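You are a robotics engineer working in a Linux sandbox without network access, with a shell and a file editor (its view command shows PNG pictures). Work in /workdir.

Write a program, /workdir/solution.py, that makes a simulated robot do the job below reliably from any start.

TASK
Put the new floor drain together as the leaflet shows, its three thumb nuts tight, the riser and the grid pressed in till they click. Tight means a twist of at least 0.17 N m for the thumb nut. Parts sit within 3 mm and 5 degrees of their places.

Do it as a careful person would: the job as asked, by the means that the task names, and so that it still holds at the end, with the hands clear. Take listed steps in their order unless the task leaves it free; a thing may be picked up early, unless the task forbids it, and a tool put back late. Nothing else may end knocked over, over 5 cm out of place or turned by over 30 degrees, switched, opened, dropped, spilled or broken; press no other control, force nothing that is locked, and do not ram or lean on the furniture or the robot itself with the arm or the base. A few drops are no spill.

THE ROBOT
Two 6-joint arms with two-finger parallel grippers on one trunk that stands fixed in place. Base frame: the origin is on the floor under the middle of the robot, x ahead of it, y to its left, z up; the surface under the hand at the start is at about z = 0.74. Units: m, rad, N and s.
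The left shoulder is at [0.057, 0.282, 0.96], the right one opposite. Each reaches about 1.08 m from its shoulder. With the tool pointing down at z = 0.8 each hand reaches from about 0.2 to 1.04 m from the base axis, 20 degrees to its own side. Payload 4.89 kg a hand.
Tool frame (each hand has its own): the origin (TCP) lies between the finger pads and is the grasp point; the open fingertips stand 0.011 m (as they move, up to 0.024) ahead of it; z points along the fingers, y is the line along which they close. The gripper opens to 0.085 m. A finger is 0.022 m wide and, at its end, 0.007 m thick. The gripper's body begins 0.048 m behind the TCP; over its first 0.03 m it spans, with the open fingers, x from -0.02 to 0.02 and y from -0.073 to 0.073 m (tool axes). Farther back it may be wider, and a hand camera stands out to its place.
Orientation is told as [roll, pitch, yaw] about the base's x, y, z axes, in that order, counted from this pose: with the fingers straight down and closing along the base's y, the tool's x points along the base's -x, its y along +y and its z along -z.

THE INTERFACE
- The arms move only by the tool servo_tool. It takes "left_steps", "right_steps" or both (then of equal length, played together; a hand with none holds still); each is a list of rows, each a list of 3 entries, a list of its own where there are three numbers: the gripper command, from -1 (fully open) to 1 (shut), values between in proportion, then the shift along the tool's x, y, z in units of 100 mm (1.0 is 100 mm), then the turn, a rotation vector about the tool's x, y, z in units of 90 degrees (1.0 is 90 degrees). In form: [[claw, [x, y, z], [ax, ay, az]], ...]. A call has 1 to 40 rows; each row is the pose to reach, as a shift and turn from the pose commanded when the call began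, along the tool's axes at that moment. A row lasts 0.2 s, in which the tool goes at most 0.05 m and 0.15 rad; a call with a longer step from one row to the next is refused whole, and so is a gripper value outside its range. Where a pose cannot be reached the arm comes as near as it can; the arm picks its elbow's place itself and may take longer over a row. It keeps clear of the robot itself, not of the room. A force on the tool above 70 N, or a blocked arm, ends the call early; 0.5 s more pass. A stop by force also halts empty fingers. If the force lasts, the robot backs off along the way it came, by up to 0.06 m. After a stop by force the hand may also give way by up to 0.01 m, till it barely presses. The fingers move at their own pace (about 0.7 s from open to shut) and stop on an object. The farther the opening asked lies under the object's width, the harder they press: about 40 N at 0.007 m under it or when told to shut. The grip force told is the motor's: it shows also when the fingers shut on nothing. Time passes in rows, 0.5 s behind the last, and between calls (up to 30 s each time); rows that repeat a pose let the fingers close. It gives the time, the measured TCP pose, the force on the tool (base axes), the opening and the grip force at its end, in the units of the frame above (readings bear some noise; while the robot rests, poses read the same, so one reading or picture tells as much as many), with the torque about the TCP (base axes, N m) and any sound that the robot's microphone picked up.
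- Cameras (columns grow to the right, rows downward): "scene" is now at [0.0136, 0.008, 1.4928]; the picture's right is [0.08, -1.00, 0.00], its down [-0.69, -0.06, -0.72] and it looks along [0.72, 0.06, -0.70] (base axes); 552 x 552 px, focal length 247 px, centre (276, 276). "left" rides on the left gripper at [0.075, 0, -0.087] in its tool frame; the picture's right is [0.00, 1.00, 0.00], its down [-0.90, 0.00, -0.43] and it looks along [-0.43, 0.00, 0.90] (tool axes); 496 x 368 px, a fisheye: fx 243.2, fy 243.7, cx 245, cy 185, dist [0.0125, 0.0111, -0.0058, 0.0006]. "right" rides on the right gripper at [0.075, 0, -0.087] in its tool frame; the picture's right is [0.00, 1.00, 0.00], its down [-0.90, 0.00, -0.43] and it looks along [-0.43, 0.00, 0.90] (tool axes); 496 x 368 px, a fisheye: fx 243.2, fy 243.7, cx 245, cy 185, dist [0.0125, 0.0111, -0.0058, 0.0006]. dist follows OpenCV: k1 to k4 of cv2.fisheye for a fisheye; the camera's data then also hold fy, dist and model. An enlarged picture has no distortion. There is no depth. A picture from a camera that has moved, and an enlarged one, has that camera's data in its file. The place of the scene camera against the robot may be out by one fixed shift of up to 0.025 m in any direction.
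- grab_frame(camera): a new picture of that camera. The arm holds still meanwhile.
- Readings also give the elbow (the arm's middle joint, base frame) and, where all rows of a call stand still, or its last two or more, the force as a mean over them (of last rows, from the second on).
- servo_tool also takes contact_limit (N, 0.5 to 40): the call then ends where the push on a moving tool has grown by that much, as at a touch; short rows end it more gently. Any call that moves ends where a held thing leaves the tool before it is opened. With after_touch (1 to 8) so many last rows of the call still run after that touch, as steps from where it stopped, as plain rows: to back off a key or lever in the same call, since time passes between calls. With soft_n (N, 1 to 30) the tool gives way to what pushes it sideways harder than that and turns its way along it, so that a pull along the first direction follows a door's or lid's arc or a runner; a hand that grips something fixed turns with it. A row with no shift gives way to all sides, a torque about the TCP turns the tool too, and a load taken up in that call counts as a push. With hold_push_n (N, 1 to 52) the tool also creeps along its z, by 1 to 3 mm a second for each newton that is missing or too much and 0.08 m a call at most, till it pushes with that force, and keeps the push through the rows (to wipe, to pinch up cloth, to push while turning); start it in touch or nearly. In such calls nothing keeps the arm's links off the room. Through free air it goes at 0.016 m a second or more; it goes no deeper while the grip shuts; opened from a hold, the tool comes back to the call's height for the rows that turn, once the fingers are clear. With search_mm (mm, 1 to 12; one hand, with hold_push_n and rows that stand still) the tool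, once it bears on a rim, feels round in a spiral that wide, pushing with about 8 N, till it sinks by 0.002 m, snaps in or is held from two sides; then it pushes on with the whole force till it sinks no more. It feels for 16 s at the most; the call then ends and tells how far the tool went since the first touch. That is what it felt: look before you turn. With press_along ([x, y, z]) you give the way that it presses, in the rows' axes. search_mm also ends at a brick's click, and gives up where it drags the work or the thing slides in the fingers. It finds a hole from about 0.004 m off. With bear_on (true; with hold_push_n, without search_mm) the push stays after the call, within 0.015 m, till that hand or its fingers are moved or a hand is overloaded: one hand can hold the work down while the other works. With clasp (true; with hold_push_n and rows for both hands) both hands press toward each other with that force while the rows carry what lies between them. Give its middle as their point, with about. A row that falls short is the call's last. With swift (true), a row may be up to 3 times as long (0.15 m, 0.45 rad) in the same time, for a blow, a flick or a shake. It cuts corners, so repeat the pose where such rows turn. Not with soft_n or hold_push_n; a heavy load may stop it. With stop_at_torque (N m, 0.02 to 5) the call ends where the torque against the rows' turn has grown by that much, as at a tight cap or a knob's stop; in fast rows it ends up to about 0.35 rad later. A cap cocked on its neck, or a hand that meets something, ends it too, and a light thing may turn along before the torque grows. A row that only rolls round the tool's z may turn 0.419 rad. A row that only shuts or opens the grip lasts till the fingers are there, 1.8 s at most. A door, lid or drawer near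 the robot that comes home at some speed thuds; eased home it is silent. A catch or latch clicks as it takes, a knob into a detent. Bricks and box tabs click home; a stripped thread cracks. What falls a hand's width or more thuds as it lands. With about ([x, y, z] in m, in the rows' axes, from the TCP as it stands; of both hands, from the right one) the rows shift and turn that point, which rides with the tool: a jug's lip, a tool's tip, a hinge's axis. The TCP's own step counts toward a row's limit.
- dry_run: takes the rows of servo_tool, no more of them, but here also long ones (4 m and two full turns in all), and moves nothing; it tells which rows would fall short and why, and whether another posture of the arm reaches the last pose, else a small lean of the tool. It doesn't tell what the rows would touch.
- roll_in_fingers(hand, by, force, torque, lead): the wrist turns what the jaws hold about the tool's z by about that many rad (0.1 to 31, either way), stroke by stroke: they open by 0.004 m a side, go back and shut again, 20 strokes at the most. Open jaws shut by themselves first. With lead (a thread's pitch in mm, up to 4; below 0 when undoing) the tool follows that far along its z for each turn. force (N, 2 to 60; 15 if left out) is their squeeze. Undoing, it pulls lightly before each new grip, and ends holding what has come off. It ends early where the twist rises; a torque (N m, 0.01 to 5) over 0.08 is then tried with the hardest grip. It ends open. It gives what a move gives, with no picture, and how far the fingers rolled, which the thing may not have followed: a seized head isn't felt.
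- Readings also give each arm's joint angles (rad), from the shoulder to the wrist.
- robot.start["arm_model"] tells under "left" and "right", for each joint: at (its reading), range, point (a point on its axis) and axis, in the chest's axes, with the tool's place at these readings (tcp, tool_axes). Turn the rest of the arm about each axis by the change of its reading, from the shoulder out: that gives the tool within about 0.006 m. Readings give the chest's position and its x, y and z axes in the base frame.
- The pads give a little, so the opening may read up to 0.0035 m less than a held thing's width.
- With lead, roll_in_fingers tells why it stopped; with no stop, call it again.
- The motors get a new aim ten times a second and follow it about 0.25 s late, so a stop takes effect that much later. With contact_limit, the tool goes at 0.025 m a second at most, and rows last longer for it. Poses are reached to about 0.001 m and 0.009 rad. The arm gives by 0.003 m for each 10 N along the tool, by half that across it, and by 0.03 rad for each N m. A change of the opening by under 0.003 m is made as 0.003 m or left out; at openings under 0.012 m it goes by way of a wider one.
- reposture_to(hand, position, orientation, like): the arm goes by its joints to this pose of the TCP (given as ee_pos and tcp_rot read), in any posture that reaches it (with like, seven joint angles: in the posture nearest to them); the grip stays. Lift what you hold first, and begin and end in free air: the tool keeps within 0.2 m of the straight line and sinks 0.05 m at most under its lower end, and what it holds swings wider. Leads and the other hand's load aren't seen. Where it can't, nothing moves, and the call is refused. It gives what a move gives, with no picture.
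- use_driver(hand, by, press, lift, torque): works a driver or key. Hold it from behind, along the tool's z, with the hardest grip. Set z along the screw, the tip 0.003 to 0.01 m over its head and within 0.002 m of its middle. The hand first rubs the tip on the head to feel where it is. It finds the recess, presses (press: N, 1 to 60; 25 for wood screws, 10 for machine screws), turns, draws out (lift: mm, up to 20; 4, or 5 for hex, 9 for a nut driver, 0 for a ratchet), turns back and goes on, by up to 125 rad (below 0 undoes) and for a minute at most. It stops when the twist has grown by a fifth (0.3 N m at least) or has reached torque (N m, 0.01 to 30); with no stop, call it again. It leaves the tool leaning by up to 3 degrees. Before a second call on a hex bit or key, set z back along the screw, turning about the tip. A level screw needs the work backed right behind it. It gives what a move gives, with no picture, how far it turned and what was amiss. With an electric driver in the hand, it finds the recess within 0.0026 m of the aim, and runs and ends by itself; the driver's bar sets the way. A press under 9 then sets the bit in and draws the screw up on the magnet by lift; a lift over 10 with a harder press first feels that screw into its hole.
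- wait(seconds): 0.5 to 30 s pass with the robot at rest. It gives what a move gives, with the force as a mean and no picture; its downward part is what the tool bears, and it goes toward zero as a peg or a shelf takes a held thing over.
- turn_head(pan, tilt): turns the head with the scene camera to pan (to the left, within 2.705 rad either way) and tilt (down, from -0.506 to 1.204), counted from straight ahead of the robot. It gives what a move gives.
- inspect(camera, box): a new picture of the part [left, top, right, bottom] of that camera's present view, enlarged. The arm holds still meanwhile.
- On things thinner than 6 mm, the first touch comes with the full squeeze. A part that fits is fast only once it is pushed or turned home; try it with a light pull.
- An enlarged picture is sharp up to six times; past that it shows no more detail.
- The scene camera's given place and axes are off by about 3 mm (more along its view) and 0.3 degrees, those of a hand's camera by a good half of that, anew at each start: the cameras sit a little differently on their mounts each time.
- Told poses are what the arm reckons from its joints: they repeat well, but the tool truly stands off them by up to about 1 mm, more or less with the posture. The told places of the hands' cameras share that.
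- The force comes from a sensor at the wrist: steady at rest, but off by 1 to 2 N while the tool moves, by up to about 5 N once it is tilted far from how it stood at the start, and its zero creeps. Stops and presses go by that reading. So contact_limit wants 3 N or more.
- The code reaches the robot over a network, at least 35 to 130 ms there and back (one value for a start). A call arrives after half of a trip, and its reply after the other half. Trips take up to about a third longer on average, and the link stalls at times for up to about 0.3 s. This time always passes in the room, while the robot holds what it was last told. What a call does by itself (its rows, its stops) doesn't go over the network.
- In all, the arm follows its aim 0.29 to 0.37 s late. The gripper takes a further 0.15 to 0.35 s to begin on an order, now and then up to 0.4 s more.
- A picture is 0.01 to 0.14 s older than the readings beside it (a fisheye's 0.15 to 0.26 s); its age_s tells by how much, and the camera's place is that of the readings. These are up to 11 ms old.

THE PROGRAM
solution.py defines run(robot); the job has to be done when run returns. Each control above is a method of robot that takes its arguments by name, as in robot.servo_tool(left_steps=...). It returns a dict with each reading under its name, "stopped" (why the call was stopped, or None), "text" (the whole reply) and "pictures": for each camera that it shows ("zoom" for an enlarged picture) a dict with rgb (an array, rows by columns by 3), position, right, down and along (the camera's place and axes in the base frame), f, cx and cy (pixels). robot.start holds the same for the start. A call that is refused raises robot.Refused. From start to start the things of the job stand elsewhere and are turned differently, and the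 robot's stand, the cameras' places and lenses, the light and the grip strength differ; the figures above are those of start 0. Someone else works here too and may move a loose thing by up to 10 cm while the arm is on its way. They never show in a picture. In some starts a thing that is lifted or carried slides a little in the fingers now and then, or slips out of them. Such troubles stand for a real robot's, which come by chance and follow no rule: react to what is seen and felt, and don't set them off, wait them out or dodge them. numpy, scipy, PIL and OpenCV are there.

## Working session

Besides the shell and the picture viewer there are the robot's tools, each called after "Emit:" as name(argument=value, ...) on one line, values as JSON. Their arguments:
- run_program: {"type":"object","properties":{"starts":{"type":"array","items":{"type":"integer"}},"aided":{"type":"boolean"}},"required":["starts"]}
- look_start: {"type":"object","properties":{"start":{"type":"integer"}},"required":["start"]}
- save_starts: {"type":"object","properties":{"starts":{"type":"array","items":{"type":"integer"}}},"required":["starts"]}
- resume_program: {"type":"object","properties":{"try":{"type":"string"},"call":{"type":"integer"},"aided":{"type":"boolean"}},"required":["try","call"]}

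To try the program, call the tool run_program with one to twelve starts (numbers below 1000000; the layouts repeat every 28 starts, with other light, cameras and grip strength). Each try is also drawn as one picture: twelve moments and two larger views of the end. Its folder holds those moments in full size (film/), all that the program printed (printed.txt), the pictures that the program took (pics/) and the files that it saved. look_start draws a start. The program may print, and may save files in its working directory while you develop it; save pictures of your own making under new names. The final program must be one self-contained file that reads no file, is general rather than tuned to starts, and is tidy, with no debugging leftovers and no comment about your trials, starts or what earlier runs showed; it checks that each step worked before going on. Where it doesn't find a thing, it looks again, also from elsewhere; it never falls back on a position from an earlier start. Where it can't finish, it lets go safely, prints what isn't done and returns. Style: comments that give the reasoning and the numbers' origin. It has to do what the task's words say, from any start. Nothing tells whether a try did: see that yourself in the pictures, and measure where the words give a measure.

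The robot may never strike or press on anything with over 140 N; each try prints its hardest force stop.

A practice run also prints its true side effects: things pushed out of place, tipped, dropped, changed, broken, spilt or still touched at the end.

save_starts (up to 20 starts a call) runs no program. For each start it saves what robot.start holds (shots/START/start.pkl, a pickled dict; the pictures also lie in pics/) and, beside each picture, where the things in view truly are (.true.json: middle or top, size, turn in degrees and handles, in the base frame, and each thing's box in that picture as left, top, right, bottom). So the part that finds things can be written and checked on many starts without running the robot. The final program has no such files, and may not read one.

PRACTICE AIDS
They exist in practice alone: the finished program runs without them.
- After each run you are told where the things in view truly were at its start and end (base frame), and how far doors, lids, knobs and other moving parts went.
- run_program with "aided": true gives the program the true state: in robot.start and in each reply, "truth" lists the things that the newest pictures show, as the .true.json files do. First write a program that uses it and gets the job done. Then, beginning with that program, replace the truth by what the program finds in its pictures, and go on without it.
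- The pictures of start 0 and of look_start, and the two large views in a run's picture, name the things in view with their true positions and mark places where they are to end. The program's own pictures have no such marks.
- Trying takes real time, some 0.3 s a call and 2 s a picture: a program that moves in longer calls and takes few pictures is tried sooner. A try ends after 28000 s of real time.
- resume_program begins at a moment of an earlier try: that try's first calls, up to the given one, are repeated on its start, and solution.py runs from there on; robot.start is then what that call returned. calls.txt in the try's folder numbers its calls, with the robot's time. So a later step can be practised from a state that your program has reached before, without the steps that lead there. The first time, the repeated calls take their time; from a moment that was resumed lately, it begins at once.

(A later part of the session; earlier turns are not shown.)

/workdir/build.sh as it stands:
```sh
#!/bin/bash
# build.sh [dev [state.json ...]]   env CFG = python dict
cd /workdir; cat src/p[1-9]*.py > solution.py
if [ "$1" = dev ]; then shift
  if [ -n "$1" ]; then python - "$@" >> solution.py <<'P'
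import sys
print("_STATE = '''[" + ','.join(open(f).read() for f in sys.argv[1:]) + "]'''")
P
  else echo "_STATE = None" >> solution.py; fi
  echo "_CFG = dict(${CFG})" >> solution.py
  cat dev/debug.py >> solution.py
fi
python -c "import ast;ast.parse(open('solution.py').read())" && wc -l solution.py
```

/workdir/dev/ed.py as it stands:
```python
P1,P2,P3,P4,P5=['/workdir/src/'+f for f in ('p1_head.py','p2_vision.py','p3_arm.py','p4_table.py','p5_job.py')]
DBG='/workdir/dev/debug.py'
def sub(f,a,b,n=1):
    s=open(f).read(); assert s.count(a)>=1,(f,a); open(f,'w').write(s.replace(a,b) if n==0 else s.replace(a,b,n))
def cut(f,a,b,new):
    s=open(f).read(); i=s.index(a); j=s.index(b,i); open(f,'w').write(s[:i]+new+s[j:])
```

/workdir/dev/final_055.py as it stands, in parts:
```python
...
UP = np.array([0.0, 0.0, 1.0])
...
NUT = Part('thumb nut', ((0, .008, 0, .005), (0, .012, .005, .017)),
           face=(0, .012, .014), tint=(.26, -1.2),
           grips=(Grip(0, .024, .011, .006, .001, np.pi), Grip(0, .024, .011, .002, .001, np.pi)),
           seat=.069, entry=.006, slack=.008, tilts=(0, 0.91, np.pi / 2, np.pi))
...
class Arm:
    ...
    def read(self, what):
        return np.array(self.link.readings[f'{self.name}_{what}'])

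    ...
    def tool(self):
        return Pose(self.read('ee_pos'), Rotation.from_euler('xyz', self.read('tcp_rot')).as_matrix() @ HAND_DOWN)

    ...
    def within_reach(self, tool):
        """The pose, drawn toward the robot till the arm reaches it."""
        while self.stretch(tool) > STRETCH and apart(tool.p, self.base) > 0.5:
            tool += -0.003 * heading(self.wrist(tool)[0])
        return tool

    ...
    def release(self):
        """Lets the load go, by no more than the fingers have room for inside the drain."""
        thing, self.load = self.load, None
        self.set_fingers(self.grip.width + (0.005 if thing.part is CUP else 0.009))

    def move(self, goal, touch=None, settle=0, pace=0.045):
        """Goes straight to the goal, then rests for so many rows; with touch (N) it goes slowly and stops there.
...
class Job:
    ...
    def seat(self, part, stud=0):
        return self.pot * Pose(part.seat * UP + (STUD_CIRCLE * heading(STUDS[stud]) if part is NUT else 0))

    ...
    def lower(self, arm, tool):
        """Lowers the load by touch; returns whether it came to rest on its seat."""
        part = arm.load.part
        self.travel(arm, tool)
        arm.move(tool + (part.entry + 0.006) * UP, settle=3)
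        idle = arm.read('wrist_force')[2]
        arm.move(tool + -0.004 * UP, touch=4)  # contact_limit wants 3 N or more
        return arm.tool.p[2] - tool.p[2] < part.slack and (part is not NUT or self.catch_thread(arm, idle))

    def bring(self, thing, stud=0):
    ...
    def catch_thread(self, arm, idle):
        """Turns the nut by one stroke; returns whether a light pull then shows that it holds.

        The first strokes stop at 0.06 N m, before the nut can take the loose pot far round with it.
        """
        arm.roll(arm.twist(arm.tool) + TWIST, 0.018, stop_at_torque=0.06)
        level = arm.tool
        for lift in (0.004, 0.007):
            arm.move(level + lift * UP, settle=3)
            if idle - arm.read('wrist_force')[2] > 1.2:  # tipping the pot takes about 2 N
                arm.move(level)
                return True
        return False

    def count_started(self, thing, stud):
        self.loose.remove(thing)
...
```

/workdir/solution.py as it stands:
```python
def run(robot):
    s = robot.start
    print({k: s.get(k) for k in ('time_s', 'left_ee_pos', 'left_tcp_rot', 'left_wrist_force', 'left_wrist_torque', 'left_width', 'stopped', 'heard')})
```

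```bash
cd /workdir && sed -n 265,585p src/p5_job.py
```

```text
        nuts = [(stud, NUT.seat + lift + NUT.height, NUT.radius, 0) for stud, lift in lifts if lift is not None]
        pot = pose + -mark.seat * UP
        moved = apart(pot.p, self.pot.p)
        self.outlet_known &= bool(moved < 0.012)  # the hands' own work shifts it less than that
        turned, strength = view.align_pins(pot, bare + nuts, np.pi / 3 if self.outlet_known else np.pi)
        if bare and nuts:  # the nuts show from afar, but a bare stud tells the turn more finely
            turned = view.align_pins(turned, bare, 0.06)[0]
        clear = strength > 0.6  # three pins in plain sight give 1.5 or more
        self.pot = Pose(pot.p, turn((turned if clear else pot).yaw * UP))
        if not clear and moved > 0.003:
            self.outlet_known = False
        if arm.load and not self.outlet_known and (not clear or arm.load.part in (NUT, GRID)):
            raise Mishap('the pot has moved, and may have turned')
        return view

    def over_drain(self, arm, twist=0.0):
        """Takes the empty hand over the drain and measures it, from up to three sides; returns the view."""
        for swing in (0, 0.7, -0.7):
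            self.hover(arm, self.pot.p, twist + swing)
            view = self.sight_drain(arm)
            if view:
                return view
        raise Mishap('the pot is not where it was')

    def find_outlet(self):
        """The studs give the pot's turn but for a third of the circle; the outlet settles which."""
        def sharpness(pot):
            covering = [(part, pose) for part, pose in self.drain() if part in (POT, RING, RISER)] + self.lying()
            edges = np.concatenate([view.outlet_edges(pot, covering) for view in views])
            return edges.sum() / (len(edges) + 10)  # a handful of points proves little

        arm = self.engage(self.nearest_arm(self.pot.p))
        views = [self.over_drain(arm, -1.8 * arm.side)]
        self.outlet_known = True  # till the pot is seen to move
        views += [self.over_drain(arm, twist * arm.side) for twist in (0, 1.8)]
        self.pot = max((self.pot.spun(angle) for angle in around(3)), key=sharpness)

    def calibrate(self):
        """Finds how far each camera sits off its told place: that error turns with the hand, the pot doesn't."""
        for arm in self.arms:
            self.engage(arm)
            turns, places = [], []
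            for twist in (1.8, 0, -1.8):
                view = self.over_drain(arm, twist * arm.side)
                turns.append(arm.tool.R)
                places.append(fit([view], POT, self.pot, ANY_HEIGHT, 0.002)[0].p - TABLE * UP)
            system = np.vstack([np.hstack([-R, np.eye(3)[:, :2]]) for R in turns])
            solution = np.linalg.lstsq(system, np.concatenate(places), rcond=None)[0]
            if np.abs(system @ solution - np.concatenate(places)).max() > 0.0015:  # told poses are good to 1 mm
                raise Mishap('the pot moved while it was measured')
            arm.offset = arm.offset + solution[:3]
            self.pot = Pose([*solution[3:], TABLE], self.pot.R)
        self.calibrated = True

    # ---- Picking up and putting down

    def plan_grip(self, thing, takers, obstacles):
        """The arm, the grip, the tool's pose and the fingers' opening for taking the thing.

        Best is a hold with which one of the takers can fit it at once; next, one in which it can be
        stood upright on the table to be taken again. Shunned are what has failed before, brushing a rest,
        a shallow grip, and turning a nut in the air, as the changing light upsets the check of its hold.
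        The weights only set that order, on the scale of burden.
        """
        part, tubes = thing.part, tubes_of(obstacles)
        own, rests = tubes_of([(part, thing.pose)]), [tubes_of([rest]) for rest in self.rests]
        # The shallow grip that fits seal or ring would pinch off one that lies aslant and can give way.
        grips = part.grips[1:] if part in (SEAL, RING) and thing.pose.tilt > 0.25 else part.grips

        def cost(option):
            arm, grip, tool, opening, lean = option
            total = burden(arm, tool, opening, tubes)
            if total == np.inf:
                return total
            balls = arm.balls(tool, opening)
            swept = np.vstack([balls - [*(back * tool.z), 0] for back in (0, 0.015, 0.03)])
            if (clearance(swept, own) < 0.0005 or clearance(swept, tubes) < 0
                    or arm.stretch(tool + -0.03 * tool.z) > STRETCH):
                return np.inf
            direct = arm in takers and grip is part.grips[0] and lean <= part.lean
            stands = np.min(thing.pose.inward(balls[16:-3, :3])[:, 2] - balls[16:-3, 3]) > 0.002 and lean < MOST_SLANT
            likeness = sum(np.exp(-np.sum((tool.p - miss.p) ** 2) / 0.03 ** 2 - np.sum((tool.R - miss.R) ** 2))
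                           for miss in thing.misses)
            return (total + 2 * apart(arm.base, tool.p) + 4 * min(lean, 1.6) ** 2 + 8 * max(lean - 1.6, 0)
                    + 5 * (not direct) + 4 * (not stands) + 8 * likeness
                    + 0.7 * (part is NUT) * abs(arm.twist(tool) - WOUND)
                    + 6 * sum(clearance(balls, rest) < 0.003 for rest in rests) - 300 * min(grip.sink, 0.006))

        for play in (0.016, 0.008):  # how much wider than the thing the fingers open; less in a tight place
            best = best_of([(arm, grip, tool, grip.width + play, lean) for grip in grips
                            for tool, lean in ways_to_hold(part, thing.pose, grip) for arm in self.arms], cost)
            if best:
                return best[:4]
        thing.sure = False
        self.make_room(thing)
        raise Mishap(f'there is no way to take hold of the {part.name}')

    def pick(self, thing, takers):
        """Takes the thing and returns the arm that holds it."""
        part = thing.part
        for _ in range(4):
            others = [*self.drain(), *self.lying(thing)]
            arm, grip, tool, opening = self.plan_grip(thing, takers, others + self.rods())
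            thing.misses.append(tool)
            self.travel(self.engage(arm), tool + -0.03 * tool.z, OPEN, settle=1)
            expected = thing.pose
            # What lies aslant or in the drain has just been measured, and better than one view can.
            if expected.tilt < 0.02 and apart(expected.p, self.pot.p) > 0.05:
                pose, view = self.sight(arm, part, expected, ANY_HEIGHT if part in (SEAL, RING) else LEVEL, others)
                if pose is None:
                    thing.sure = False
                    raise Mishap(f'the {part.name} is not where it was')
                thing.pose = view.align(part, pose)
            if apart(expected.p, thing.pose.p) < 0.012:  # else it was moved, and the grip is planned anew
                self.grasp(arm, thing, grip, tool + (thing.pose.p - expected.p), opening)
                thing.misses.clear()
                return arm
            thing.misses.pop()
        raise Mishap(f'the {part.name} does not stay put')

    def grasp(self, arm, thing, grip, tool, opening):
        """Goes in along the fingers and shuts them on the thing."""
        thing.sure = False
        arm.aim_fingers(opening)
        arm.move(arm.within_reach(tool + -0.03 * tool.z), settle=3)
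        idle = arm.read('wrist_force')[2]
        arm.move(tool, touch=5)
        if np.linalg.norm(arm.tool.p - tool.p) > 0.002:
            raise Mishap(f'the fingers met something on their way to the {thing.part.name}')
        arm.set_fingers(0)
        if not max(grip.width - 0.004, 0.0006) < arm.opening < grip.width + 0.005:  # the pads give by 3.5 mm
            raise Mishap(f'the fingers missed the {thing.part.name}')
        # The fingers centre the thing along y; along x and z it stays where it was.
        hold = tool.inverse() * thing.pose + arm.tool.inward(tool.p) * [1, 0, 1]
        if grip.cant:  # they also square its faces up, turning it about the pinch
            pinch = Pose((fingertip(grip.width) - grip.sink) * UP)
            hold = pinch * Pose((0, 0, 0), turn(np.cross(hold.z, [0, np.sign(hold.z[1]), 0]))) * pinch.inverse() * hold
        arm.load, arm.grip, arm.hold = thing, grip, hold
        thing.pose, thing.sure = arm.tool * hold, True
        if thing.part is NUT:
            self.first_sight = self.sight_load(arm, ON_TABLE)[0]
        if thing in self.loose and apart(thing.pose.p, self.pot.p) < POT.radius:
            self.lift_off(arm, idle)

    def lift_off(self, arm, idle):
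        """Lifts a part off the drain; one that is caught, so that the drain comes along, is put back."""
        thing, level = arm.load, arm.tool
        arm.move(arm.within_reach(level + 0.02 * UP), settle=3)
        if idle - arm.read('wrist_force')[2] > 2:  # no loose part weighs over 1 N; the pot adds 2.3 N
            arm.move(level)
            arm.release()
            thing.sure = False
            raise Mishap(f'the {thing.part.name} is caught in the drain')

    def sight_load(self, arm, spread):
        """The load's pose in the tool's frame as the camera sees it, and the quality of that fit."""
        part, pose = arm.load.part, arm.load.pose
        view = arm.look(part, pose)
        pose, quality = fit([view], part, pose, spread, 0.005)
        return arm.tool.inverse() * view.align(part, pose), quality

    def check_hold(self, arm):
        """Measures how the load sits in the fingers; returns whether it can be fitted like that."""
        part = arm.load.part
        if part is NUT:
            # The fingers hide much of a nut, which biases its fit; the change since the grip is free of that.
            # Its thread finds the stud from little more than a millimetre off.
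            return np.linalg.norm(self.sight_load(arm, ON_TABLE)[0].p - self.first_sight.p) < 0.0012
        hold, quality = self.sight_load(arm, IN_HAND)
        if quality > 0.4:  # less than a good fit, as the fingers hide part of the outline
            arm.hold, arm.load.pose = hold, arm.tool * hold
        return quality > 0.4

    def free_spots(self, arm, takers):
        """Places on the table for the arm's load that one of the takers reaches; near and roomy ones first."""
        posts, radius, spots = self.posts(), arm.load.part.radius, []
        for x, y in product(np.arange(0.5, 1.0, 0.015), np.arange(-0.55, 0.55, 0.015)):
            place = np.array([x, y, TABLE])
            gap = np.min(apart(posts, place) - posts[:, 3]) - radius
            # An upright hand reaches 0.918 m from its base; 0.87 leaves room for a grip on the far side.
            reached = min(apart(taker.base, place) for taker in takers) < 0.87 and apart(arm.base, place) < 0.918
            gap = min(gap, self.inside(place), self.before_leaflet(place) - radius)
            if gap > 0.003 and reached:
                # Room counts up to 6 cm, which the open fingers need.
                spots.append((apart(place, arm.load.pose.p) - 6 * min(gap, 0.06), place))
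        return [place for _, place in sorted(spots, key=itemgetter(0))[:200:5]]

    def plan_rest(self, arm, takers):
        """The tool's pose that sets the load on a free spot, as upright as the hand can hold it."""
        part, lean = arm.load.part, arm.hold.inverse().lean
        tubes = tubes_of([*self.drain(), *self.lying(), *self.rods(), *self.rests])
        for share, place in product(np.linspace(0, 1, 16), self.free_spots(arm, takers)):
            pose = Pose((0, 0, 0), turn(-share * lean))
            pose += -np.array([*part.middle(pose)[:2], bounds(part, pose)[4]])
            tool = best_of([Pose(place, turn(angle * UP)) * pose * arm.hold.inverse() for angle in around(24)],
                           lambda tool: burden(arm, tool, arm.grip.width + 0.01, tubes))
            if tool:
                return tool
        return None

    def set_down(self, arm, takers):
        """Puts the load down where one of the takers can get it, failing that where any hand can."""
        thing, tool = arm.load, self.plan_rest(arm, takers) or self.plan_rest(arm, self.arms)
        if tool is None:
            raise Mishap(f'there is no free spot for the {thing.part.name}')
        self.carry(arm, tool)
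        arm.move(tool + -0.004 * UP, touch=4)
        arm.release()
        planned = tool * arm.hold
        # Let go aslant or from a makeshift grip, it may topple.
        thing.sure = planned.tilt < 0.01 and arm.hold.slant < 0.3 and arm.grip is thing.part.grips[0]
        if planned.tilt < 0.01:
            thing.pose = Pose(planned.p)
        arm.move(arm.within_reach(arm.tool + -0.03 * arm.tool.z))

    def make_room(self, thing):
        """Slides the drain away from a thing that lies on the table so near that the flange covers it."""
        x, y, _, radius, bottom = bounds(thing.part, thing.pose)
        if bottom < TABLE + 0.01 and POT.tubes[0][1] < apart(np.array([x, y]), self.pot.p) < radius + 0.11:
            self.slide_drain(thing)

    def slide_drain(self, crowded=None):
        """Slides the drain, no farther than needed, to where both hands reach its middle and one each stud.

        Of the hand's reach of 0.918 m, 0.895 is used. A crowded thing gets 6 cm of room for the fingers.
        """
        studs = np.array([self.seat(NUT, stud).p for stud in range(3)])

        def shortfall(shift):
            room = apart(crowded.pose.p, self.pot.p + shift) - POT.radius - crowded.part.radius if crowded else 1
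            return (sum(max(apart(arm.base, self.pot.p + shift) - 0.895, 0) for arm in self.arms)
                    + sum(max(min(apart(arm.base, stud) for arm in self.arms) - 0.895, 0) for stud in studs + shift)
                    + max(0.06 - room, 0))

        def cost(shift):
            path = body + np.linspace(0.1, 1, 10)[:, None, None] * [*shift, 0]
            gap = np.min(apart(path[..., None, :], posts) - path[..., 3:] - posts[:, 3], initial=1.0)
            if gap < 0.006 or self.inside(self.pot.p + shift) < min(self.inside(self.pot.p), 0.03):
                return np.inf
            return np.linalg.norm(shift) + 8 * shortfall(shift) + 2 * max(0.025 - gap, 0)

        if shortfall(0) < 0.008 or self.drags == 5:
            return
        posts = posts_of(self.lying(crowded) + self.rests)
        body = posts_of([(POT, self.pot), (OUTLET, self.pot * OUTLET_PLACE)])
        shift = best_of([np.array([x, y, 0]) for x, y in product(np.arange(-0.15, 0.151, 0.005), repeat=2)], cost)
        if shift is None or shortfall(shift) > shortfall(0) - 0.005:
            return
        self.drags += 1
        self.over_drain(self.engage(self.nearest_arm(self.pot.p)))
        handle = Thing(*((RISER, self.seat(RISER)) if RISER in self.fitted else (POT, self.pot)))
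        passed = [(part, pose + -share * shift) for part, pose in self.lying() + self.rods() for share in (0, 0.5, 1)]
        arm, grip, tool, opening = self.plan_grip(handle, self.arms, passed + self.studs())
        self.travel(self.engage(arm), tool + -0.03 * tool.z)
        self.grasp(arm, handle, grip, tool, opening)
        arm.move(tool + shift + 0.001 * UP, pace=0.008)
        self.pot += shift
        arm.release()
        self.over_drain(arm)

    # ---- Fitting the parts

    def can_fit(self, arm, part, stud=0):
        """Whether the hand, upright, reaches the part's seat."""
        return any(arm.stretch(tool + 0.03 * UP) < STRETCH
                   for tool, _ in ways_to_hold(part, self.seat(part, stud), part.grips[0], [0]))

    def plan_fit(self, arm, stud):
        """The tool's pose that puts the load on its seat; None if it can't be fitted as it is held."""
        part = arm.load.part
        if arm.grip is not part.grips[0] or arm.hold.slant > part.lean + 0.06:
            return None
        tools = [self.seat(part, stud).spun(angle) * arm.hold.inverse() for angle in around(part.turns)]
        if part is NUT:  # the wrist is wound back beforehand: a nut turned back on its stud takes the pot along
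            return best_of(tools, lambda tool: abs(arm.twist(tool) - WOUND))
        tubes = tubes_of([*self.studs(), *self.lying(), *self.rods()])
        return best_of(tools, lambda tool: burden(arm, tool, arm.grip.width + 0.009, tubes))

    def vantage(self, arm, tool):
        """A pose of the hand near the given one from which the drain's rim and studs show past the load."""
        rim = self.pot.outward(0.082 * heading(around(36)) + 0.06 * UP)
        tops = self.pot.outward(STUD_CIRCLE * heading(STUDS) + STUD.height * UP)
        studs = np.vstack([tops + 0.006 * way for way in (*heading(around(4)), -2 * UP)])
        rods, screens = tubes_of(self.rods()), [(part, pose) for part, pose in self.drain() if part is RISER]
        # The grid's edge doesn't show against the riser, which has its colour.
        edge = np.vstack([(arm.load.part.radius + beyond) * heading(around(24)) for beyond in (-0.008, 0.005)])

        def cost(option):
            """In metres of way; a clear view is worth more than any of the shifts, and a new one more than an old.

            Past 0.6 rad off its axis, the fisheye stretches the pot's outline so that it fits badly.
            """
            load = (option * arm.hold).p
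            over_mouth = arm.load.part is NUT and apart(load, self.pot.p) < 0.06
            if over_mouth or clearance(arm.balls(option, OPEN), rods) < 0.005:
                return np.inf
            camera = arm.camera(option, screens)
            off_axis = np.arccos(min(unit(rim.mean(0) - camera.eye) @ camera.place.z, 1))
            return (np.linalg.norm(option.p - tool.p) + 0.2 * apart(load, arm.load.pose.p) + max(off_axis - 0.6, 0)
                    + 2 * sum(covers(*screen, camera.eye, load + edge).mean() for screen in screens)
                    - 0.5 * min(camera.shows(rim).mean(), 0.9) - 0.3 * camera.shows(studs).mean()
                    + 0.2 * sum(np.exp(-(apart(option.p, old.p) / 0.05) ** 2) for old in arm.load.vantages))

        shifts = np.arange(-0.18, 0.19, 0.03)
        rises = (0,) if arm.load.part in (CUP, NUT) else (0, 0.05)  # these two roll far if they fall from high up
        return best_of([arm.within_reach(tool + shift) for shift in product(shifts, shifts, rises)], cost) or tool

    def line_up(self, arm, stud):
        """Measures load and drain from one place near the seat, so that the camera's errors cancel.

        Returns the tool's pose for fitting, or None if the load has to be taken anew.
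        """
        for go in (self.carry, self.travel, self.travel):  # the way is low only while the pot's place is trusted
            tool = self.plan_fit(arm, stud)
            if tool is None:
                return None
            go(arm, self.vantage(arm, self.above(arm, tool)), settle=1)
            arm.load.vantages.append(arm.tool)
            if not self.check_hold(arm):
                return None
            if self.sight_drain(arm):
```

```bash
cd /workdir && cat src/p1_head.py src/p3_arm.py
```

```text
"""Puts the floor drain together in the leaflet's order.

Trap cup, seal, clamp ring, three thumb nuts, riser, sieve and grid go onto the loose pot one by one.
Every part is a body of revolution, so a few tubes describe it; fitting their outline to the pictures
of the hand cameras gives its pose to within a millimetre. Each part is measured on the table, again
in the fingers together with the drain, is lowered by touch, and is then checked on its seat.
Whatever goes wrong raises a Mishap: the hands let go, look afresh, and take the step up again.

Units are m, rad, N and s. Poses are in the robot's base frame unless said otherwise.
"""
from collections import namedtuple
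from contextlib import suppress
from dataclasses import dataclass, field, replace
from functools import partial
from itertools import cycle, groupby, product
from operator import itemgetter

import cv2
import numpy as np
from scipy.ndimage import gaussian_filter1d, grey_closing
from scipy.spatial.transform import Rotation

UP = np.array([0.0, 0.0, 1.0])
TABLE = 0.74  # the height of the work surface, as given with the task


# ---------------------------------------------------------------- Geometry

def turn(vector):
    """The rotation matrix of a rotation vector."""
    return Rotation.from_rotvec(vector).as_matrix()


def heading(angle):
    """Level unit vectors at these angles from the x axis."""
    return np.stack([np.cos(angle), np.sin(angle), np.zeros_like(angle, float)], -1)


def around(count):
    """So many angles, evenly round the circle."""
    return np.arange(count) * 2 * np.pi / count


def unit(vectors):
    return vectors / np.linalg.norm(vectors, axis=-1, keepdims=True)


def apart(a, b):
    """The distance between places, seen from above."""
    return np.linalg.norm(a[..., :2] - b[..., :2], axis=-1)


def wrap(angle, period=2 * np.pi):
    return (angle + period / 2) % period - period / 2


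def best_of(options, cost):
    """The option that costs least, or None if each costs infinitely much."""
    costs = [cost(option) for option in options]
    return options[int(np.argmin(costs))] if costs and np.isfinite(min(costs)) else None


class Pose:
    """A place p with axes R (as columns)."""

    def __init__(self, p, R=np.eye(3)):
        self.p, self.R = np.array(p, float), R
        self.x, self.y, self.z = R.T

    def __mul__(self, other):
        return Pose(self.outward(other.p), self.R @ other.R)

    def __add__(self, shift):
        return Pose(self.p + shift, self.R)

    def inverse(self):
        return Pose(-self.p @ self.R, self.R.T)

    def outward(self, points):
        return points @ self.R.T + self.p

    def inward(self, points):
        return (points - self.p) @ self.R

    def spun(self, angle):
        """The same, turned about its own z."""
        return Pose(self.p, self.R @ turn(angle * UP))

    @property
    def yaw(self):
        return np.arctan2(self.x[1], self.x[0])

    @property
    def tilt(self):
        """The angle between z and straight up: 0 for a part that stands upright."""
        return np.arccos(np.clip(self.z[2], -1, 1))

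    @property
    def slant(self):
        """The angle between z and straight down: 0 for a hand whose fingers point down."""
        return np.pi - self.tilt

    @property
    def lean(self):
        """The level rotation vector that takes straight down to z."""
        axis = np.cross(-UP, self.z)
        return axis * self.slant / max(np.linalg.norm(axis), 1e-9)


# ---------------------------------------------------------------- The parts

# A way to hold a part: the pads close on a wall or body of this width, at this radius from the axis
# and this height; the fingertips sink so far past that, but not below the floor; the hand may lean
# about its closing line by so much. Canted by a right angle, it comes from the side and takes the faces.
Grip = namedtuple('Grip', 'radius width height sink floor lean cant', defaults=[0])


@dataclass(frozen=True)
class Part:
    """A body of revolution. Its pose is that of the middle of its foot, z being up when it is fitted."""
    name: str
    tubes: tuple          # its shape: (inner radius, outer radius, low, high) each
    face: tuple = None    # what it shows from above: inner radius, outer radius, height
    tint: tuple = None    # log(red / green) and log(blue / green), the table counting as white
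    shade: float = None   # for grey parts, log brightness against the table's
    grips: tuple = ()     # the first is the one it is fitted with
    seat: float = 0.0     # the height of its foot above the table when fitted
    entry: float = 0.0    # how far above that it can first meet the drain
    slack: float = 0.0    # how far above that it may come to rest and still be in place
    lean: float = 0.0     # the hand's lean that the drain has room for
    turns: int = 36       # in how many ways round it fits
    tilts: tuple = (0,)   # those in which it lies still on a level surface

    @property
    def radius(self):
        return max(tube[1] for tube in self.tubes)

    @property
    def height(self):
        return max(tube[3] for tube in self.tubes)

    def middle(self, pose):
        return pose.p + self.height / 2 * pose.z

    def rims(self, pose):
        """Points on the outer edges of its tubes."""
        return pose.outward(np.vstack([outer * heading(around(48)) + height * UP
                                       for _, outer, low, high in self.tubes for height in (low, high)]))


# Sizes and colours are measured on the parts themselves, in enlarged pictures and with the fingers.
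POT = Part('pot', ((0, .050, 0, .004), (.046, .050, 0, .059), (.046, .076, .050, .056)),
           face=(.066, .076, .056), tint=(-.04, .03), shade=-0.6,
           grips=(Grip(.061, .030, .056, .006, .050, 0.4),))
# The pot's mouth leaves the fingers little room, so the cup is held by its top 11 mm.
CUP = Part('trap cup', ((0, .0272, 0, .002), (.0255, .028, .002, .044)),
           face=(0, .028, .025), tint=(-.55, -.03),
           grips=(Grip(0, .056, .040, .007, .002, 1.1), Grip(0, .056, .024, .008, .002, 2.2),
                  Grip(0, .056, .004, .007, .002, np.pi), Grip(.023, .044, .022, .007, -1, 0.6, np.pi / 2)),
           seat=.004, entry=.055, slack=.002, tilts=(0, np.pi / 2))
SEAL = Part('seal', ((.0524, .0595, 0, .0018), (.0505, .0595, .0018, .005)),
            face=(.0505, .0595, .003), tint=(0, 0), shade=-1.2,
            grips=(Grip(.0547, .0095, .005, .0042, .0007, 0.2), Grip(.0547, .0095, .0025, .006, -1, 1.3)),
            seat=.056, entry=.019, slack=.005)
RING = Part('clamp ring', ((.0487, .076, 0, .002), (.0458, .076, .002, .008)),
            face=(.046, .076, .006), tint=(-.48, .48),
            grips=(Grip(.0603, .030, .008, .0073, .0007, 0.4), Grip(.0603, .030, .004, .007, -1, 1.3)),
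            seat=.061, entry=.014, slack=.004, turns=3)
# A nut comes to rest on the stud's top, 6 mm above its seat, till it is turned. Fallen, it may lie on
# the edges of collar and body, at 0.91 rad; the shallow grip is for one that lies close on the ring.
NUT = Part('thumb nut', ((0, .008, 0, .005), (0, .012, .005, .017)),
           face=(0, .012, .014), tint=(.26, -1.2),
           grips=(Grip(0, .024, .011, .006, .001, np.pi), Grip(0, .024, .011, .002, .001, np.pi)),
           seat=.069, entry=.006, slack=.008, tilts=(0, 0.91, np.pi / 2, np.pi))
RISER = Part('riser', ((0, .0175, 0, .042), (0, .0445, .042, .049), (.043, .0445, .049, .052),
                      (.043, .0502, .052, .079), (.047, .0502, .079, .084)),
             face=(.02, .050, .07), tint=(.04, -.1),
             grips=(Grip(.0465, .0085, .080, .016, .058, 0.9), Grip(0, .035, .018, .008, .001, np.pi)),
             seat=.018, entry=.055, slack=.008)
SIEVE = Part('sieve', ((0, .040, 0, .0012), (.0395, .0413, .0012, .014), (0, .007, 0, .029)),
             face=(0, .0415, .010), tint=(.64, -.82),
             grips=(Grip(0, .014, .022, .012, .010, 1.1), Grip(.036, .014, .007, .005, -1, 0.5, 1.75)),
             seat=.067, entry=.036, slack=.004, lean=.28)
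# The leaflet has the grid's bars square to the outlet.
GRID = Part('grid', ((0, .044, 0, .0025), (0, .0468, .0025, .0048), (0, .014, 0, .017)),
            face=(.036, .0465, .004), tint=(.04, -.1),
            grips=(Grip(0, .028, .013, .007, .006, 1.0), Grip(.042, .0048, .0024, .005, -1, 0.3, 2.04)),
            seat=.097, entry=.006, slack=.006, lean=.21, turns=4, tilts=(0, np.pi))
ORDER = (CUP, SEAL, RING, NUT, NUT, NUT, RISER, SIEVE, GRID)

# The pot's x points along its outlet; its three studs stand 60, 180 and 300 degrees from there.
STUDS = np.radians([60, 180, 300])
STUD_CIRCLE = 0.064
STUD = Part('stud', ((0, .003, .056, .075),))
OUTLET = Part('outlet', ((0, .023, .050, .098),))
OUTLET_PLACE = Pose([0, 0, .025], turn(np.array([0, np.pi / 2, 0])))
# On the riser, which has its colour, the grid is told by its holes and measured by its light and shade.
HOLES = Part('holes', ((.018, .035, 0, .0048),), tint=GRID.tint)
GRID_ON_RISER = replace(GRID, shade=0.35)
REST = Part('rest', ((0, .085, 0, .012),))  # seal and ring lie ready on a wooden stand each
ROD = Part('leaflet', ((0, .02, -.22, .22),))  # as an obstacle, the leaflet is a row of these


def fingertip(opening):
    """How far the fingertips stand ahead of the TCP: they swing on 57 mm links, from 11 mm when open."""
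    return min(0.024, 0.011 + np.sqrt(0.05714 ** 2 - (opening / 2 - 0.004925) ** 2) - 0.043045)


# ---------------------------------------------------------------- The arms

class Mishap(Exception):
    """A step went wrong; it is begun again after a fresh look."""


@dataclass(eq=False)
class Thing:
    """A part that isn't fitted yet."""
    part: Part
    pose: Pose
    sure: bool = True  # False once it may have fallen or toppled, till it is measured again
    misses: list = field(default_factory=list)    # the poses of the tool in which taking it has failed
    vantages: list = field(default_factory=list)  # those from which it has been lined up with the drain


HAND_DOWN = np.diag([-1.0, 1.0, -1.0])
OPEN = 0.085
STRETCH = 0.808  # shoulder to wrist, 9 mm short of the straight arm in arm_model
TWIST = 2.75     # how far the hand is turned to either side of the arm's plane, inside the joint's range
WOUND = 2.6      # the twist at which a nut is set on its stud, with nearly all that range ahead


def hand_axes(yaw, lean=np.zeros(3)):
    """Fingers down, turned by yaw about the vertical, then leant by a level rotation vector."""
    return turn(lean) @ turn(yaw * UP) @ HAND_DOWN


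class Link:
    """Calls the robot's controls, keeps the latest readings and counts the clicks that were heard."""

    def __init__(self, robot):
        self.robot, self.readings, self.clicks = robot, dict(robot.start), 0

    def __call__(self, control, **arguments):
        try:
            reply = getattr(self.robot, control)(**arguments)
        except self.robot.Refused as refusal:
            raise Mishap(f'{control} was refused: {refusal}') from None
        self.readings.update(reply)
        self.clicks += any(word in str(reply.get('heard')) for word in ('snap', 'click'))
        return reply


class Arm:
    """One arm with its gripper and camera. The link lengths in here are those of arm_model."""

    def __init__(self, link, name, side):
        self.link, self.name, self.side = link, name, side
        self.base = np.array([0.06, 0.42 * side, 0.96])  # on the first joint's axis, at the second's height
        self.home = Pose([0.55, 0.42 * side, 1.0], hand_axes(0))  # where it waits, out of the other's way
        self.claw = -1.0
        self.load = self.grip = self.hold = None  # the thing in the fingers, how it's held, its pose in the tool
        self.lens = link.readings['pictures'][name]
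        axes = np.transpose([self.lens[axis] for axis in ('right', 'down', 'along')])
        self.mount = self.tool.inverse() * Pose(self.lens['position'], axes)
        self.offset = np.zeros(3)  # how far the camera sits off its told place, in the tool's axes
        self.white = None

    def read(self, what):
        return np.array(self.link.readings[f'{self.name}_{what}'])

    @property
    def tool(self):
        return Pose(self.read('ee_pos'), Rotation.from_euler('xyz', self.read('tcp_rot')).as_matrix() @ HAND_DOWN)

    @property
    def opening(self):
        return float(self.read('width'))

    def wrist(self, tool):
        """The azimuth of the arm's plane and the middle of the first wrist joint."""
        way = tool.p - 0.2422 * tool.z - self.base
        azimuth = np.arctan2(way[1], way[0]) + self.side * np.arcsin(min(0.134 / np.hypot(*way[:2]), 1))
        return azimuth, self.base + way - 0.0998 * unit(np.cross(tool.z, heading(azimuth + np.pi / 2)))

    def stretch(self, tool):
        azimuth, joint = self.wrist(tool)
        return np.hypot((joint - self.base) @ heading(azimuth), joint[2] - self.base[2])

    def within_reach(self, tool):
        """The pose, drawn toward the robot till the arm reaches it."""
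        while self.stretch(tool) > STRETCH and apart(tool.p, self.base) > 0.5:
            tool += -0.003 * heading(self.wrist(tool)[0])
        return tool

    def twist(self, tool):
        """How far the hand is turned out of the arm's plane, its lean aside."""
        return wrap(Pose(tool.p, turn(-tool.lean) @ tool.R @ HAND_DOWN).yaw - self.wrist(tool)[0])

    def yaw(self, tool):
        """The hand's yaw, counted so that it runs on smoothly over the wrist's range."""
        return self.wrist(tool)[0] + self.twist(tool)

    def upright(self, place, twist=0.0):
        """The tool's pose at the place with the fingers down and the wrist at this twist."""
        return Pose(place, hand_axes(self.wrist(Pose(place, HAND_DOWN))[0] + twist))

    def between(self, start, goal, shares):
        """Poses on the straight way to the goal; the hand turns the way round that the wrist allows."""
        first, last = (np.array([*tool.p, self.yaw(tool), *tool.lean]) for tool in (start, goal))
        return [Pose(step[:3], hand_axes(step[3], step[4:])) for step in first + np.outer(shares, last - first)]

    def balls(self, tool, opening):
        """Balls (x, y, z, radius) that fill hand, camera and wrist at their given sizes; first 16 for the fingers."""
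        tip, half = fingertip(opening), opening / 2
        fingers = [(x * (0.011 - r), y * (half + r), tip - back, r) for x in (1, -1) for y in (1, -1)
                   for back, r in ((0.0035, 0.0035), (0.012, 0.0045), (0.024, 0.0075))]
        fingers += [(0, y * (half + r), tip - back, r) for y in (1, -1)
                    for back, r in ((0.0035, 0.0035), (0.034, 0.009))]
        hand = np.array([*fingers,
                         *[(0, y * (half + 0.014), tip - 0.05, 0.018) for y in (1, -1)],
                         *[(0, y * (0.032 + half / 2), -0.064, 0.022) for y in (1, -1)],
                         (0.075, 0, -0.087, 0.026), (0.05, 0, -0.11, 0.022),
                         (0, 0, -0.085, 0.041), (0, 0, -0.14, 0.044), (0, 0, -0.19, 0.052), (0, 0, -0.25, 0.057)])
        hand[:, :3] = tool.outward(hand[:, :3])
        azimuth, joint = self.wrist(tool)
        outer = self.side * heading(azimuth + np.pi / 2)
        return np.vstack([hand, *([*(joint + shift * outer), 0.057] for shift in (0, 0.065, 0.13))])

    def undersides(self, tool):
        """Level discs (x, y, z, radius) beneath hand and load."""
        discs = self.balls(tool, self.grip.width if self.load else 0.04)
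        discs[:, 2] -= discs[:, 3]
        if self.load:
            x, y, _, radius, bottom = bounds(self.load.part, tool * self.hold)
            discs = np.vstack([discs, [x, y, bottom, radius]])
        return discs

    def row(self, step=Pose((0, 0, 0))):
        """A row of servo_tool, whose units are 100 mm and 90 degrees."""
        return [self.claw, (step.p * 10).tolist(), (Rotation.from_matrix(step.R).as_rotvec() * 2 / np.pi).tolist()]

    def play(self, rows, **options):
        """Runs rows of servo_tool, and checks that the load is still there."""
        reply = self.link('servo_tool', **{f'{self.name}_steps': rows}, **options)
        if self.load:
            thing = self.load
            thing.pose = self.tool * self.hold
            if self.opening < self.grip.width - 0.005:  # the pads give by 3.5 mm at most
                thing.sure, self.load = False, None
                raise Mishap(f'the {thing.part.name} slipped out of the fingers')
        return reply

    def aim_fingers(self, opening):
        """Sets the opening that the fingers take with the next move."""
        self.claw = float(np.clip(1 - 2 * opening / OPEN, -1, 1))

    def set_fingers(self, opening):
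        self.aim_fingers(opening)
        self.play([self.row()])

    def release(self):
        """Lets the load go, by no more than the fingers have room for inside the drain."""
        thing, self.load = self.load, None
        self.set_fingers(self.grip.width + (0.005 if thing.part is CUP else 0.009))

    def move(self, goal, touch=None, settle=0, pace=0.045):
        """Goes straight to the goal, then rests for so many rows; with touch (N) it goes slowly and stops there.

        The rows keep just under servo_tool's limits of 0.05 m and 0.15 rad.
        """
        for _ in range(4):
            here = self.tool
            angle = abs(self.yaw(goal) - self.yaw(here)) + np.linalg.norm(goal.lean - here.lean)
            count = int(max(np.linalg.norm(goal.p - here.p) / pace, angle / 0.14)) + 1
            # 21 rows stay under half a turn, past which a rotation vector would wrap round.
            rows = [self.row(here.inverse() * pose)
                    for pose in self.between(here, goal, np.arange(1, min(count, 21) + 1) / count)]
            stopped = self.play(rows + rows[-1:] * settle, **({'contact_limit': touch} if touch else {}))['stopped']
            if stopped and not touch:
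                raise Mishap(f'the {self.name} hand was stopped: {stopped}')
            # Just after a push, the pose that rows count from lies up to 1 cm off the measured one.
            if stopped or (count <= 21 and (touch or np.linalg.norm(self.tool.p - goal.p) < 0.006)):
                return
        raise Mishap(f'the {self.name} hand falls short of its goal')

    def roll(self, angle, opening, **options):
        """Sets the fingers, then turns about the tool's z; forward it follows the studs' 1 mm thread."""
        self.aim_fingers(opening)
        count = int(abs(angle) / 0.41) + 1  # a row may roll by 0.419 rad
        return self.play([[self.claw, [0, 0, max(a, 0) / (2 * np.pi) * 0.01], [0, 0, a * 2 / np.pi]]
                          for a in np.linspace(0, angle, count + 1).tolist()], **options)

    def push_down(self, force, **options):
        """Presses straight down with this force for a second."""
        self.play([self.row()] * 5, hold_push_n=force, press_along=(-UP @ self.tool.R).tolist(), **options)

    def camera(self, tool, screens=()):
        """What the camera would have in view from this pose of the tool."""
        held = [(self.load.part, tool * self.hold)] if self.load else []
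        return Camera(self.lens, tool * self.mount + tool.R @ self.offset, tool, self.opening, [*screens, *held])

    def look(self, part=None, pose=None, screens=(), margin=0.014):
        """A picture: the whole view, or enlarged round a part at a pose."""
        if part is None:
            picture = self.link('grab_frame', camera=self.name)['pictures'][self.name]
        else:
            rim = (part.radius + margin) * heading(around(24))
            u, v = self.camera(self.tool).pixels(pose.outward(np.vstack([rim, rim + part.height * UP])))
            rows, columns = self.lens['rgb'].shape[:2]
            box = [int(np.clip(u.min(), 0, columns - 40)), int(np.clip(v.min(), 0, rows - 40)),
                   int(np.clip(u.max(), 40, columns)), int(np.clip(v.max(), 40, rows))]
            picture = self.link('inspect', camera=self.name, box=box)['pictures']['zoom']
        if self.white is None:  # the first picture is taken high over the table, which fills its middle
            self.white = np.median(picture['rgb'][60:200, 120:380], (0, 1))
        held = [(self.load.part, self.load.pose)] if self.load and part is not self.load.part else []
        return View(picture, self.white, self.offset, self.tool, self.opening, [*screens, *held])
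```

```bash
cd /workdir && python - <<'E'
exec(open('/workdir/dev/ed.py').read())
sub(P5, '''            self.lift_off(arm, idle)

    def lift_off(self, arm, idle):
        """Lifts a part off the drain; one that is caught, so that the drain comes along, is put back."""
        thing, level = arm.load, arm.tool
        arm.move(arm.within_reach(level + 0.02 * UP), settle=3)
        if idle - arm.read('wrist_force')[2] > 2:  # no loose part weighs over 1 N; the pot adds 2.3 N
            arm.move(level)
            arm.release()
''', '''            self.lift_off(arm, idle - 0.8)  # an allowance for the part's own weight

    def holds_fast(self, arm, idle, lifts):
        """Lifts the load step by step; returns whether the drain came along, and then lowers it again.

        idle is the upward force that the wrist reads while the load hangs free.
        """
        level = arm.tool
        for lift in lifts:
            arm.move(arm.within_reach(level + lift * UP), settle=3)
            if idle - arm.read('wrist_force')[2] > 1.2:  # tipping the pot takes about 2 N
                arm.move(level)
                return True
        return False

    def lift_off(self, arm, idle):
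        """Lifts a part off the drain; one that is caught is let go where it is."""
        thing = arm.load
        if self.holds_fast(arm, idle, [0.02]):
            arm.release()
''')
sub(P5, '''        """Lowers the load by touch; returns whether it came to rest on its seat."""''',
 '''        """Lowers the load by touch; returns whether it came to rest on its seat, else lifts it off again."""''')
sub(P5, '''        return arm.tool.p[2] - tool.p[2] < part.slack and (part is not NUT or self.catch_thread(arm, idle))
''', '''        if arm.tool.p[2] - tool.p[2] > part.slack:
            self.lift_off(arm, idle)
            return False
        return part is not NUT or self.catch_thread(arm, idle)
''')
sub(P5, '''        level = arm.tool
        for lift in (0.004, 0.007):
            arm.move(level + lift * UP, settle=3)
            if idle - arm.read('wrist_force')[2] > 1.2:  # tipping the pot takes about 2 N
                arm.move(level)
                return True
        return False

    def count_started''', '''        return self.holds_fast(arm, idle, [0.004, 0.007, 0.02])

    def count_started''')
sub(P1, '''# A nut comes to rest on the stud's top, 6 mm above its seat, till it is turned. Fallen, it may lie on
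# the edges of collar and body, at 0.91 rad; the shallow grip is for one that lies close on the ring.
''', '''# A nut comes to rest on the stud's top, 6 mm above its seat, till it is turned; its slack also allows
# for having slid down in the fingers. Fallen, it may lie on the edges of collar and body, at 0.91 rad;
# the shallow grip is for one that lies close on the ring.
''')
sub(P1, "seat=.069, entry=.006, slack=.008,", "seat=.069, entry=.006, slack=.013,")
E
./build.sh; awk 'length>120' solution.py; diff dev/final_055.py solution.py; cat sm; ls runs | tail -5
```

```text
1867 solution.py
169,170c169,171
< # A nut comes to rest on the stud's top, 6 mm above its seat, till it is turned. Fallen, it may lie on
< # the edges of collar and body, at 0.91 rad; the shallow grip is for one that lies close on the ring.
---
> # A nut comes to rest on the stud's top, 6 mm above its seat, till it is turned; its slack also allows
> # for having slid down in the fingers. Fallen, it may lie on the edges of collar and body, at 0.91 rad;
> # the shallow grip is for one that lies close on the ring.
174c175
<            seat=.069, entry=.006, slack=.008, tilts=(0, 0.91, np.pi / 2, np.pi))
---
>            seat=.069, entry=.006, slack=.013, tilts=(0, 0.91, np.pi / 2, np.pi))
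1369c1370,1383
<             self.lift_off(arm, idle)
---
>             self.lift_off(arm, idle - 0.8)  # an allowance for the part's own weight
> 
>     def holds_fast(self, arm, idle, lifts):
>         """Lifts the load step by step; returns whether the drain came along, and then lowers it again.
> 
>         idle is the upward force that the wrist reads while the load hangs free.
>         """
>         level = arm.tool
>         for lift in lifts:
>             arm.move(arm.within_reach(level + lift * UP), settle=3)
>             if idle - arm.read('wrist_force')[2] > 1.2:  # tipping the pot takes about 2 N
>                 arm.move(level)
>                 return True
>         return False
1372,1376c1386,1388
<         """Lifts a part off the drain; one that is caught, so that the drain comes along, is put back."""
<         thing, level = arm.load, arm.tool
<         arm.move(arm.within_reach(level + 0.02 * UP), settle=3)
<         if idle - arm.read('wrist_force')[2] > 2:  # no loose part weighs over 1 N; the pot adds 2.3 N
<             arm.move(level)
---
>         """Lifts a part off the drain; one that is caught is let go where it is."""
>         thing = arm.load
>         if self.holds_fast(arm, idle, [0.02]):
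1552c1564
<         """Lowers the load by touch; returns whether it came to rest on its seat."""
---
>         """Lowers the load by touch; returns whether it came to rest on its seat, else lifts it off again."""
1558c1570,1573
<         return arm.tool.p[2] - tool.p[2] < part.slack and (part is not NUT or self.catch_thread(arm, idle))
---
>         if arm.tool.p[2] - tool.p[2] > part.slack:
>             self.lift_off(arm, idle)
>             return False
>         return part is not NUT or self.catch_thread(arm, idle)
1658,1664c1673
<         level = arm.tool
<         for lift in (0.004, 0.007):
<             arm.move(level + lift * UP, settle=3)
<             if idle - arm.read('wrist_force')[2] > 1.2:  # tipping the pot takes about 2 N
<                 arm.move(level)
<                 return True
<         return False
---
>         return self.holds_fast(arm, idle, [0.004, 0.007, 0.02])
#!/bin/bash
# sm run : the ## lines, short
grep -h "^##\|plan \|Traceback\|Error" /workdir/runs/$1*/log.txt | grep -v "${X:->>\|offsets\|slipped out}" | sed -e 's/^## //; s/  */ /g; s/\[ /[/g; s/thumb //; s/trap //; s/clamp //; s/Looking afresh/LA/; s/ yaw [-0-9.]*//; s/ cpu=.*//; s/REHEARSED //; s/discern /d/; s/mid=//; s/, /,/g; s/plan \([lr]\)[a-z]* \([0-9]\) slant \(...\). lean \(...\). twist.*/plan \1\2 \3\/\4/; s/^\([0-9]*\)\.[0-9] /\1 /; s/\(0\.[0-9][0-9][0-9]\)[0-9]/\1/g; s/Not done.*/Not done/' | cut -c1-${W:-110} | awk '{ if ($0 ~ /^ plan/ || $2 ~ /gap|slide|pull|torque/) printf " %s", $0; else printf "\n%s", $0 } END {print ""}'
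055_start4047
056_start22
056_start24
057_start24
058_start24
```

Emit:
run_program(starts=[24,22])

```text
start 24: the program ran to its end; ended at 808 s after 418 calls; force stops 0; side effects: none; picture: runs/059_start24/film.png
truly, at the start (base frame, m): drain pot middle [0.843, 0.099, 0.777], turned 90.0 degrees; trap cup middle [0.976, 0.162, 0.762], turned -94.0 degrees; flange seal middle [0.863, -0.123, 0.754], turned -64.0 degrees; clamp ring middle [0.705, 0.358, 0.756], turned -121.0 degrees; hair sieve middle [1.016, 0.323, 0.754], turned 84.0 degrees; thumb nut middle [0.719, 0.067, 0.748], turned 47.0 degrees; thumb nut middle [0.614, 0.007, 0.748], turned 150.0 degrees; thumb nut middle [0.709, -0.008, 0.748], turned -72.0 degrees; drain riser middle [0.673, -0.201, 0.782], turned 40.0 degrees; drain grid middle [0.831, -0.311, 0.748], turned -140.0 degrees; ring rest middle [0.705, 0.358, 0.746], turned -121.0 degrees; seal rest middle [0.863, -0.123, 0.746], turned -64.0 degrees
truly, at the end (base frame, m): drain pot middle [0.714, 0.184, 0.777], turned 83.0 degrees; trap cup middle [0.725, 0.183, 0.766], turned -118.0 degrees; flange seal middle [0.725, 0.182, 0.798], turned -50.0 degrees; clamp ring middle [0.725, 0.183, 0.805], turned -158.0 degrees; hair sieve middle [0.725, 0.184, 0.82], turned 73.0 degrees; thumb nut middle [0.686, 0.132, 0.817], turned 162.0 degrees; thumb nut middle [0.7, 0.242, 0.817], turned 119.0 degrees; thumb nut middle [0.788, 0.175, 0.817], turned 82.0 degrees; drain riser middle [0.725, 0.183, 0.8], turned 49.0 degrees; drain grid middle [0.725, 0.183, 0.846], turned -97.0 degrees; ring rest middle [0.705, 0.358, 0.746], turned -121.0 degrees
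Looking afresh: the fingers missed the trap cup.
A thumb nut is tight, at 0.33 N m.
A thumb nut is tight, at 0.27 N m.
A thumb nut is tight, at 0.27 N m.
The riser has clicked in.
The grid has clicked in.
The drain is put together.

start 22: the program ran to its end; ended at 856 s after 440 calls; force stops 0; side effects: none; picture: runs/059_start22/film.png
truly, at the start (base frame, m): drain pot middle [0.868, 0.08, 0.777], turned -179.0 degrees; trap cup middle [0.834, 0.247, 0.762], turned -21.0 degrees; flange seal middle [0.875, -0.131, 0.754], turned -99.0 degrees; clamp ring middle [0.769, 0.427, 0.756], turned -83.0 degrees; hair sieve middle [0.984, 0.333, 0.754], turned -11.0 degrees; thumb nut middle [0.745, 0.011, 0.748], turned -126.0 degrees; thumb nut middle [0.737, -0.055, 0.748], turned 93.0 degrees; thumb nut middle [0.707, 0.117, 0.748], turned 88.0 degrees; drain riser middle [0.674, -0.336, 0.782], turned 36.0 degrees; drain grid middle [0.863, -0.329, 0.748], turned -43.0 degrees; seal rest middle [0.875, -0.131, 0.746], turned -99.0 degrees
truly, at the end (base frame, m): drain pot middle [0.814, 0.064, 0.777], turned 179.0 degrees; trap cup middle [0.815, 0.075, 0.766], turned -52.0 degrees; flange seal middle [0.814, 0.075, 0.798], turned -61.0 degrees; clamp ring middle [0.815, 0.076, 0.805], turned -61.0 degrees; hair sieve middle [0.815, 0.076, 0.82], turned -22.0 degrees; thumb nut middle [0.758, 0.045, 0.817], turned -108.0 degrees; thumb nut middle [0.869, 0.042, 0.817], turned -125.0 degrees; thumb nut middle [0.816, 0.139, 0.817], turned 15.0 degrees; drain riser middle [0.815, 0.076, 0.8], turned 44.0 degrees; drain grid middle [0.815, 0.076, 0.846], turned -1.0 degrees; ring rest middle [0.769, 0.427, 0.746], turned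 -83.0 degrees
Looking afresh: the seal slipped out of the fingers.
A thumb nut is tight, at 0.31 N m.
A thumb nut is tight, at 0.28 N m.
A thumb nut is tight, at 0.29 N m.
The riser has clicked in.
The grid has clicked in.
The drain is put together.
```

```bash
cd /workdir && wc -l dev/debug.py && grep -n "_CFG" dev/debug.py | head -40
```

```text
180 dev/debug.py
125:    _rng[0] = np.random.default_rng(_CFG.get('seed'))
139:    if _CFG.get('lose') and part is NUT and self.fitted.count(NUT) == _CFG['lose']:
142:    if settle and part.name in _CFG.get('drop', '') and _dropped.count(part) < (3 if part is NUT else _CFG.get('times', 1)) and (_CFG.get('again') or _dropped[-1:] != [arm.load]):
144:        if rng.random() < _CFG.get('low', 0.3):
163:    if _CFG.get('until') and not any(_CFG['until'] in name for name, _ in steps): return []
173:    if _CFG.get('nosettle') and not getattr(self, '_skipped', 0): self._skipped = 1; return
178:    if _CFG.get('nosettle') and not getattr(self, '_skipped2', 0): self._skipped2 = 1; return False
```

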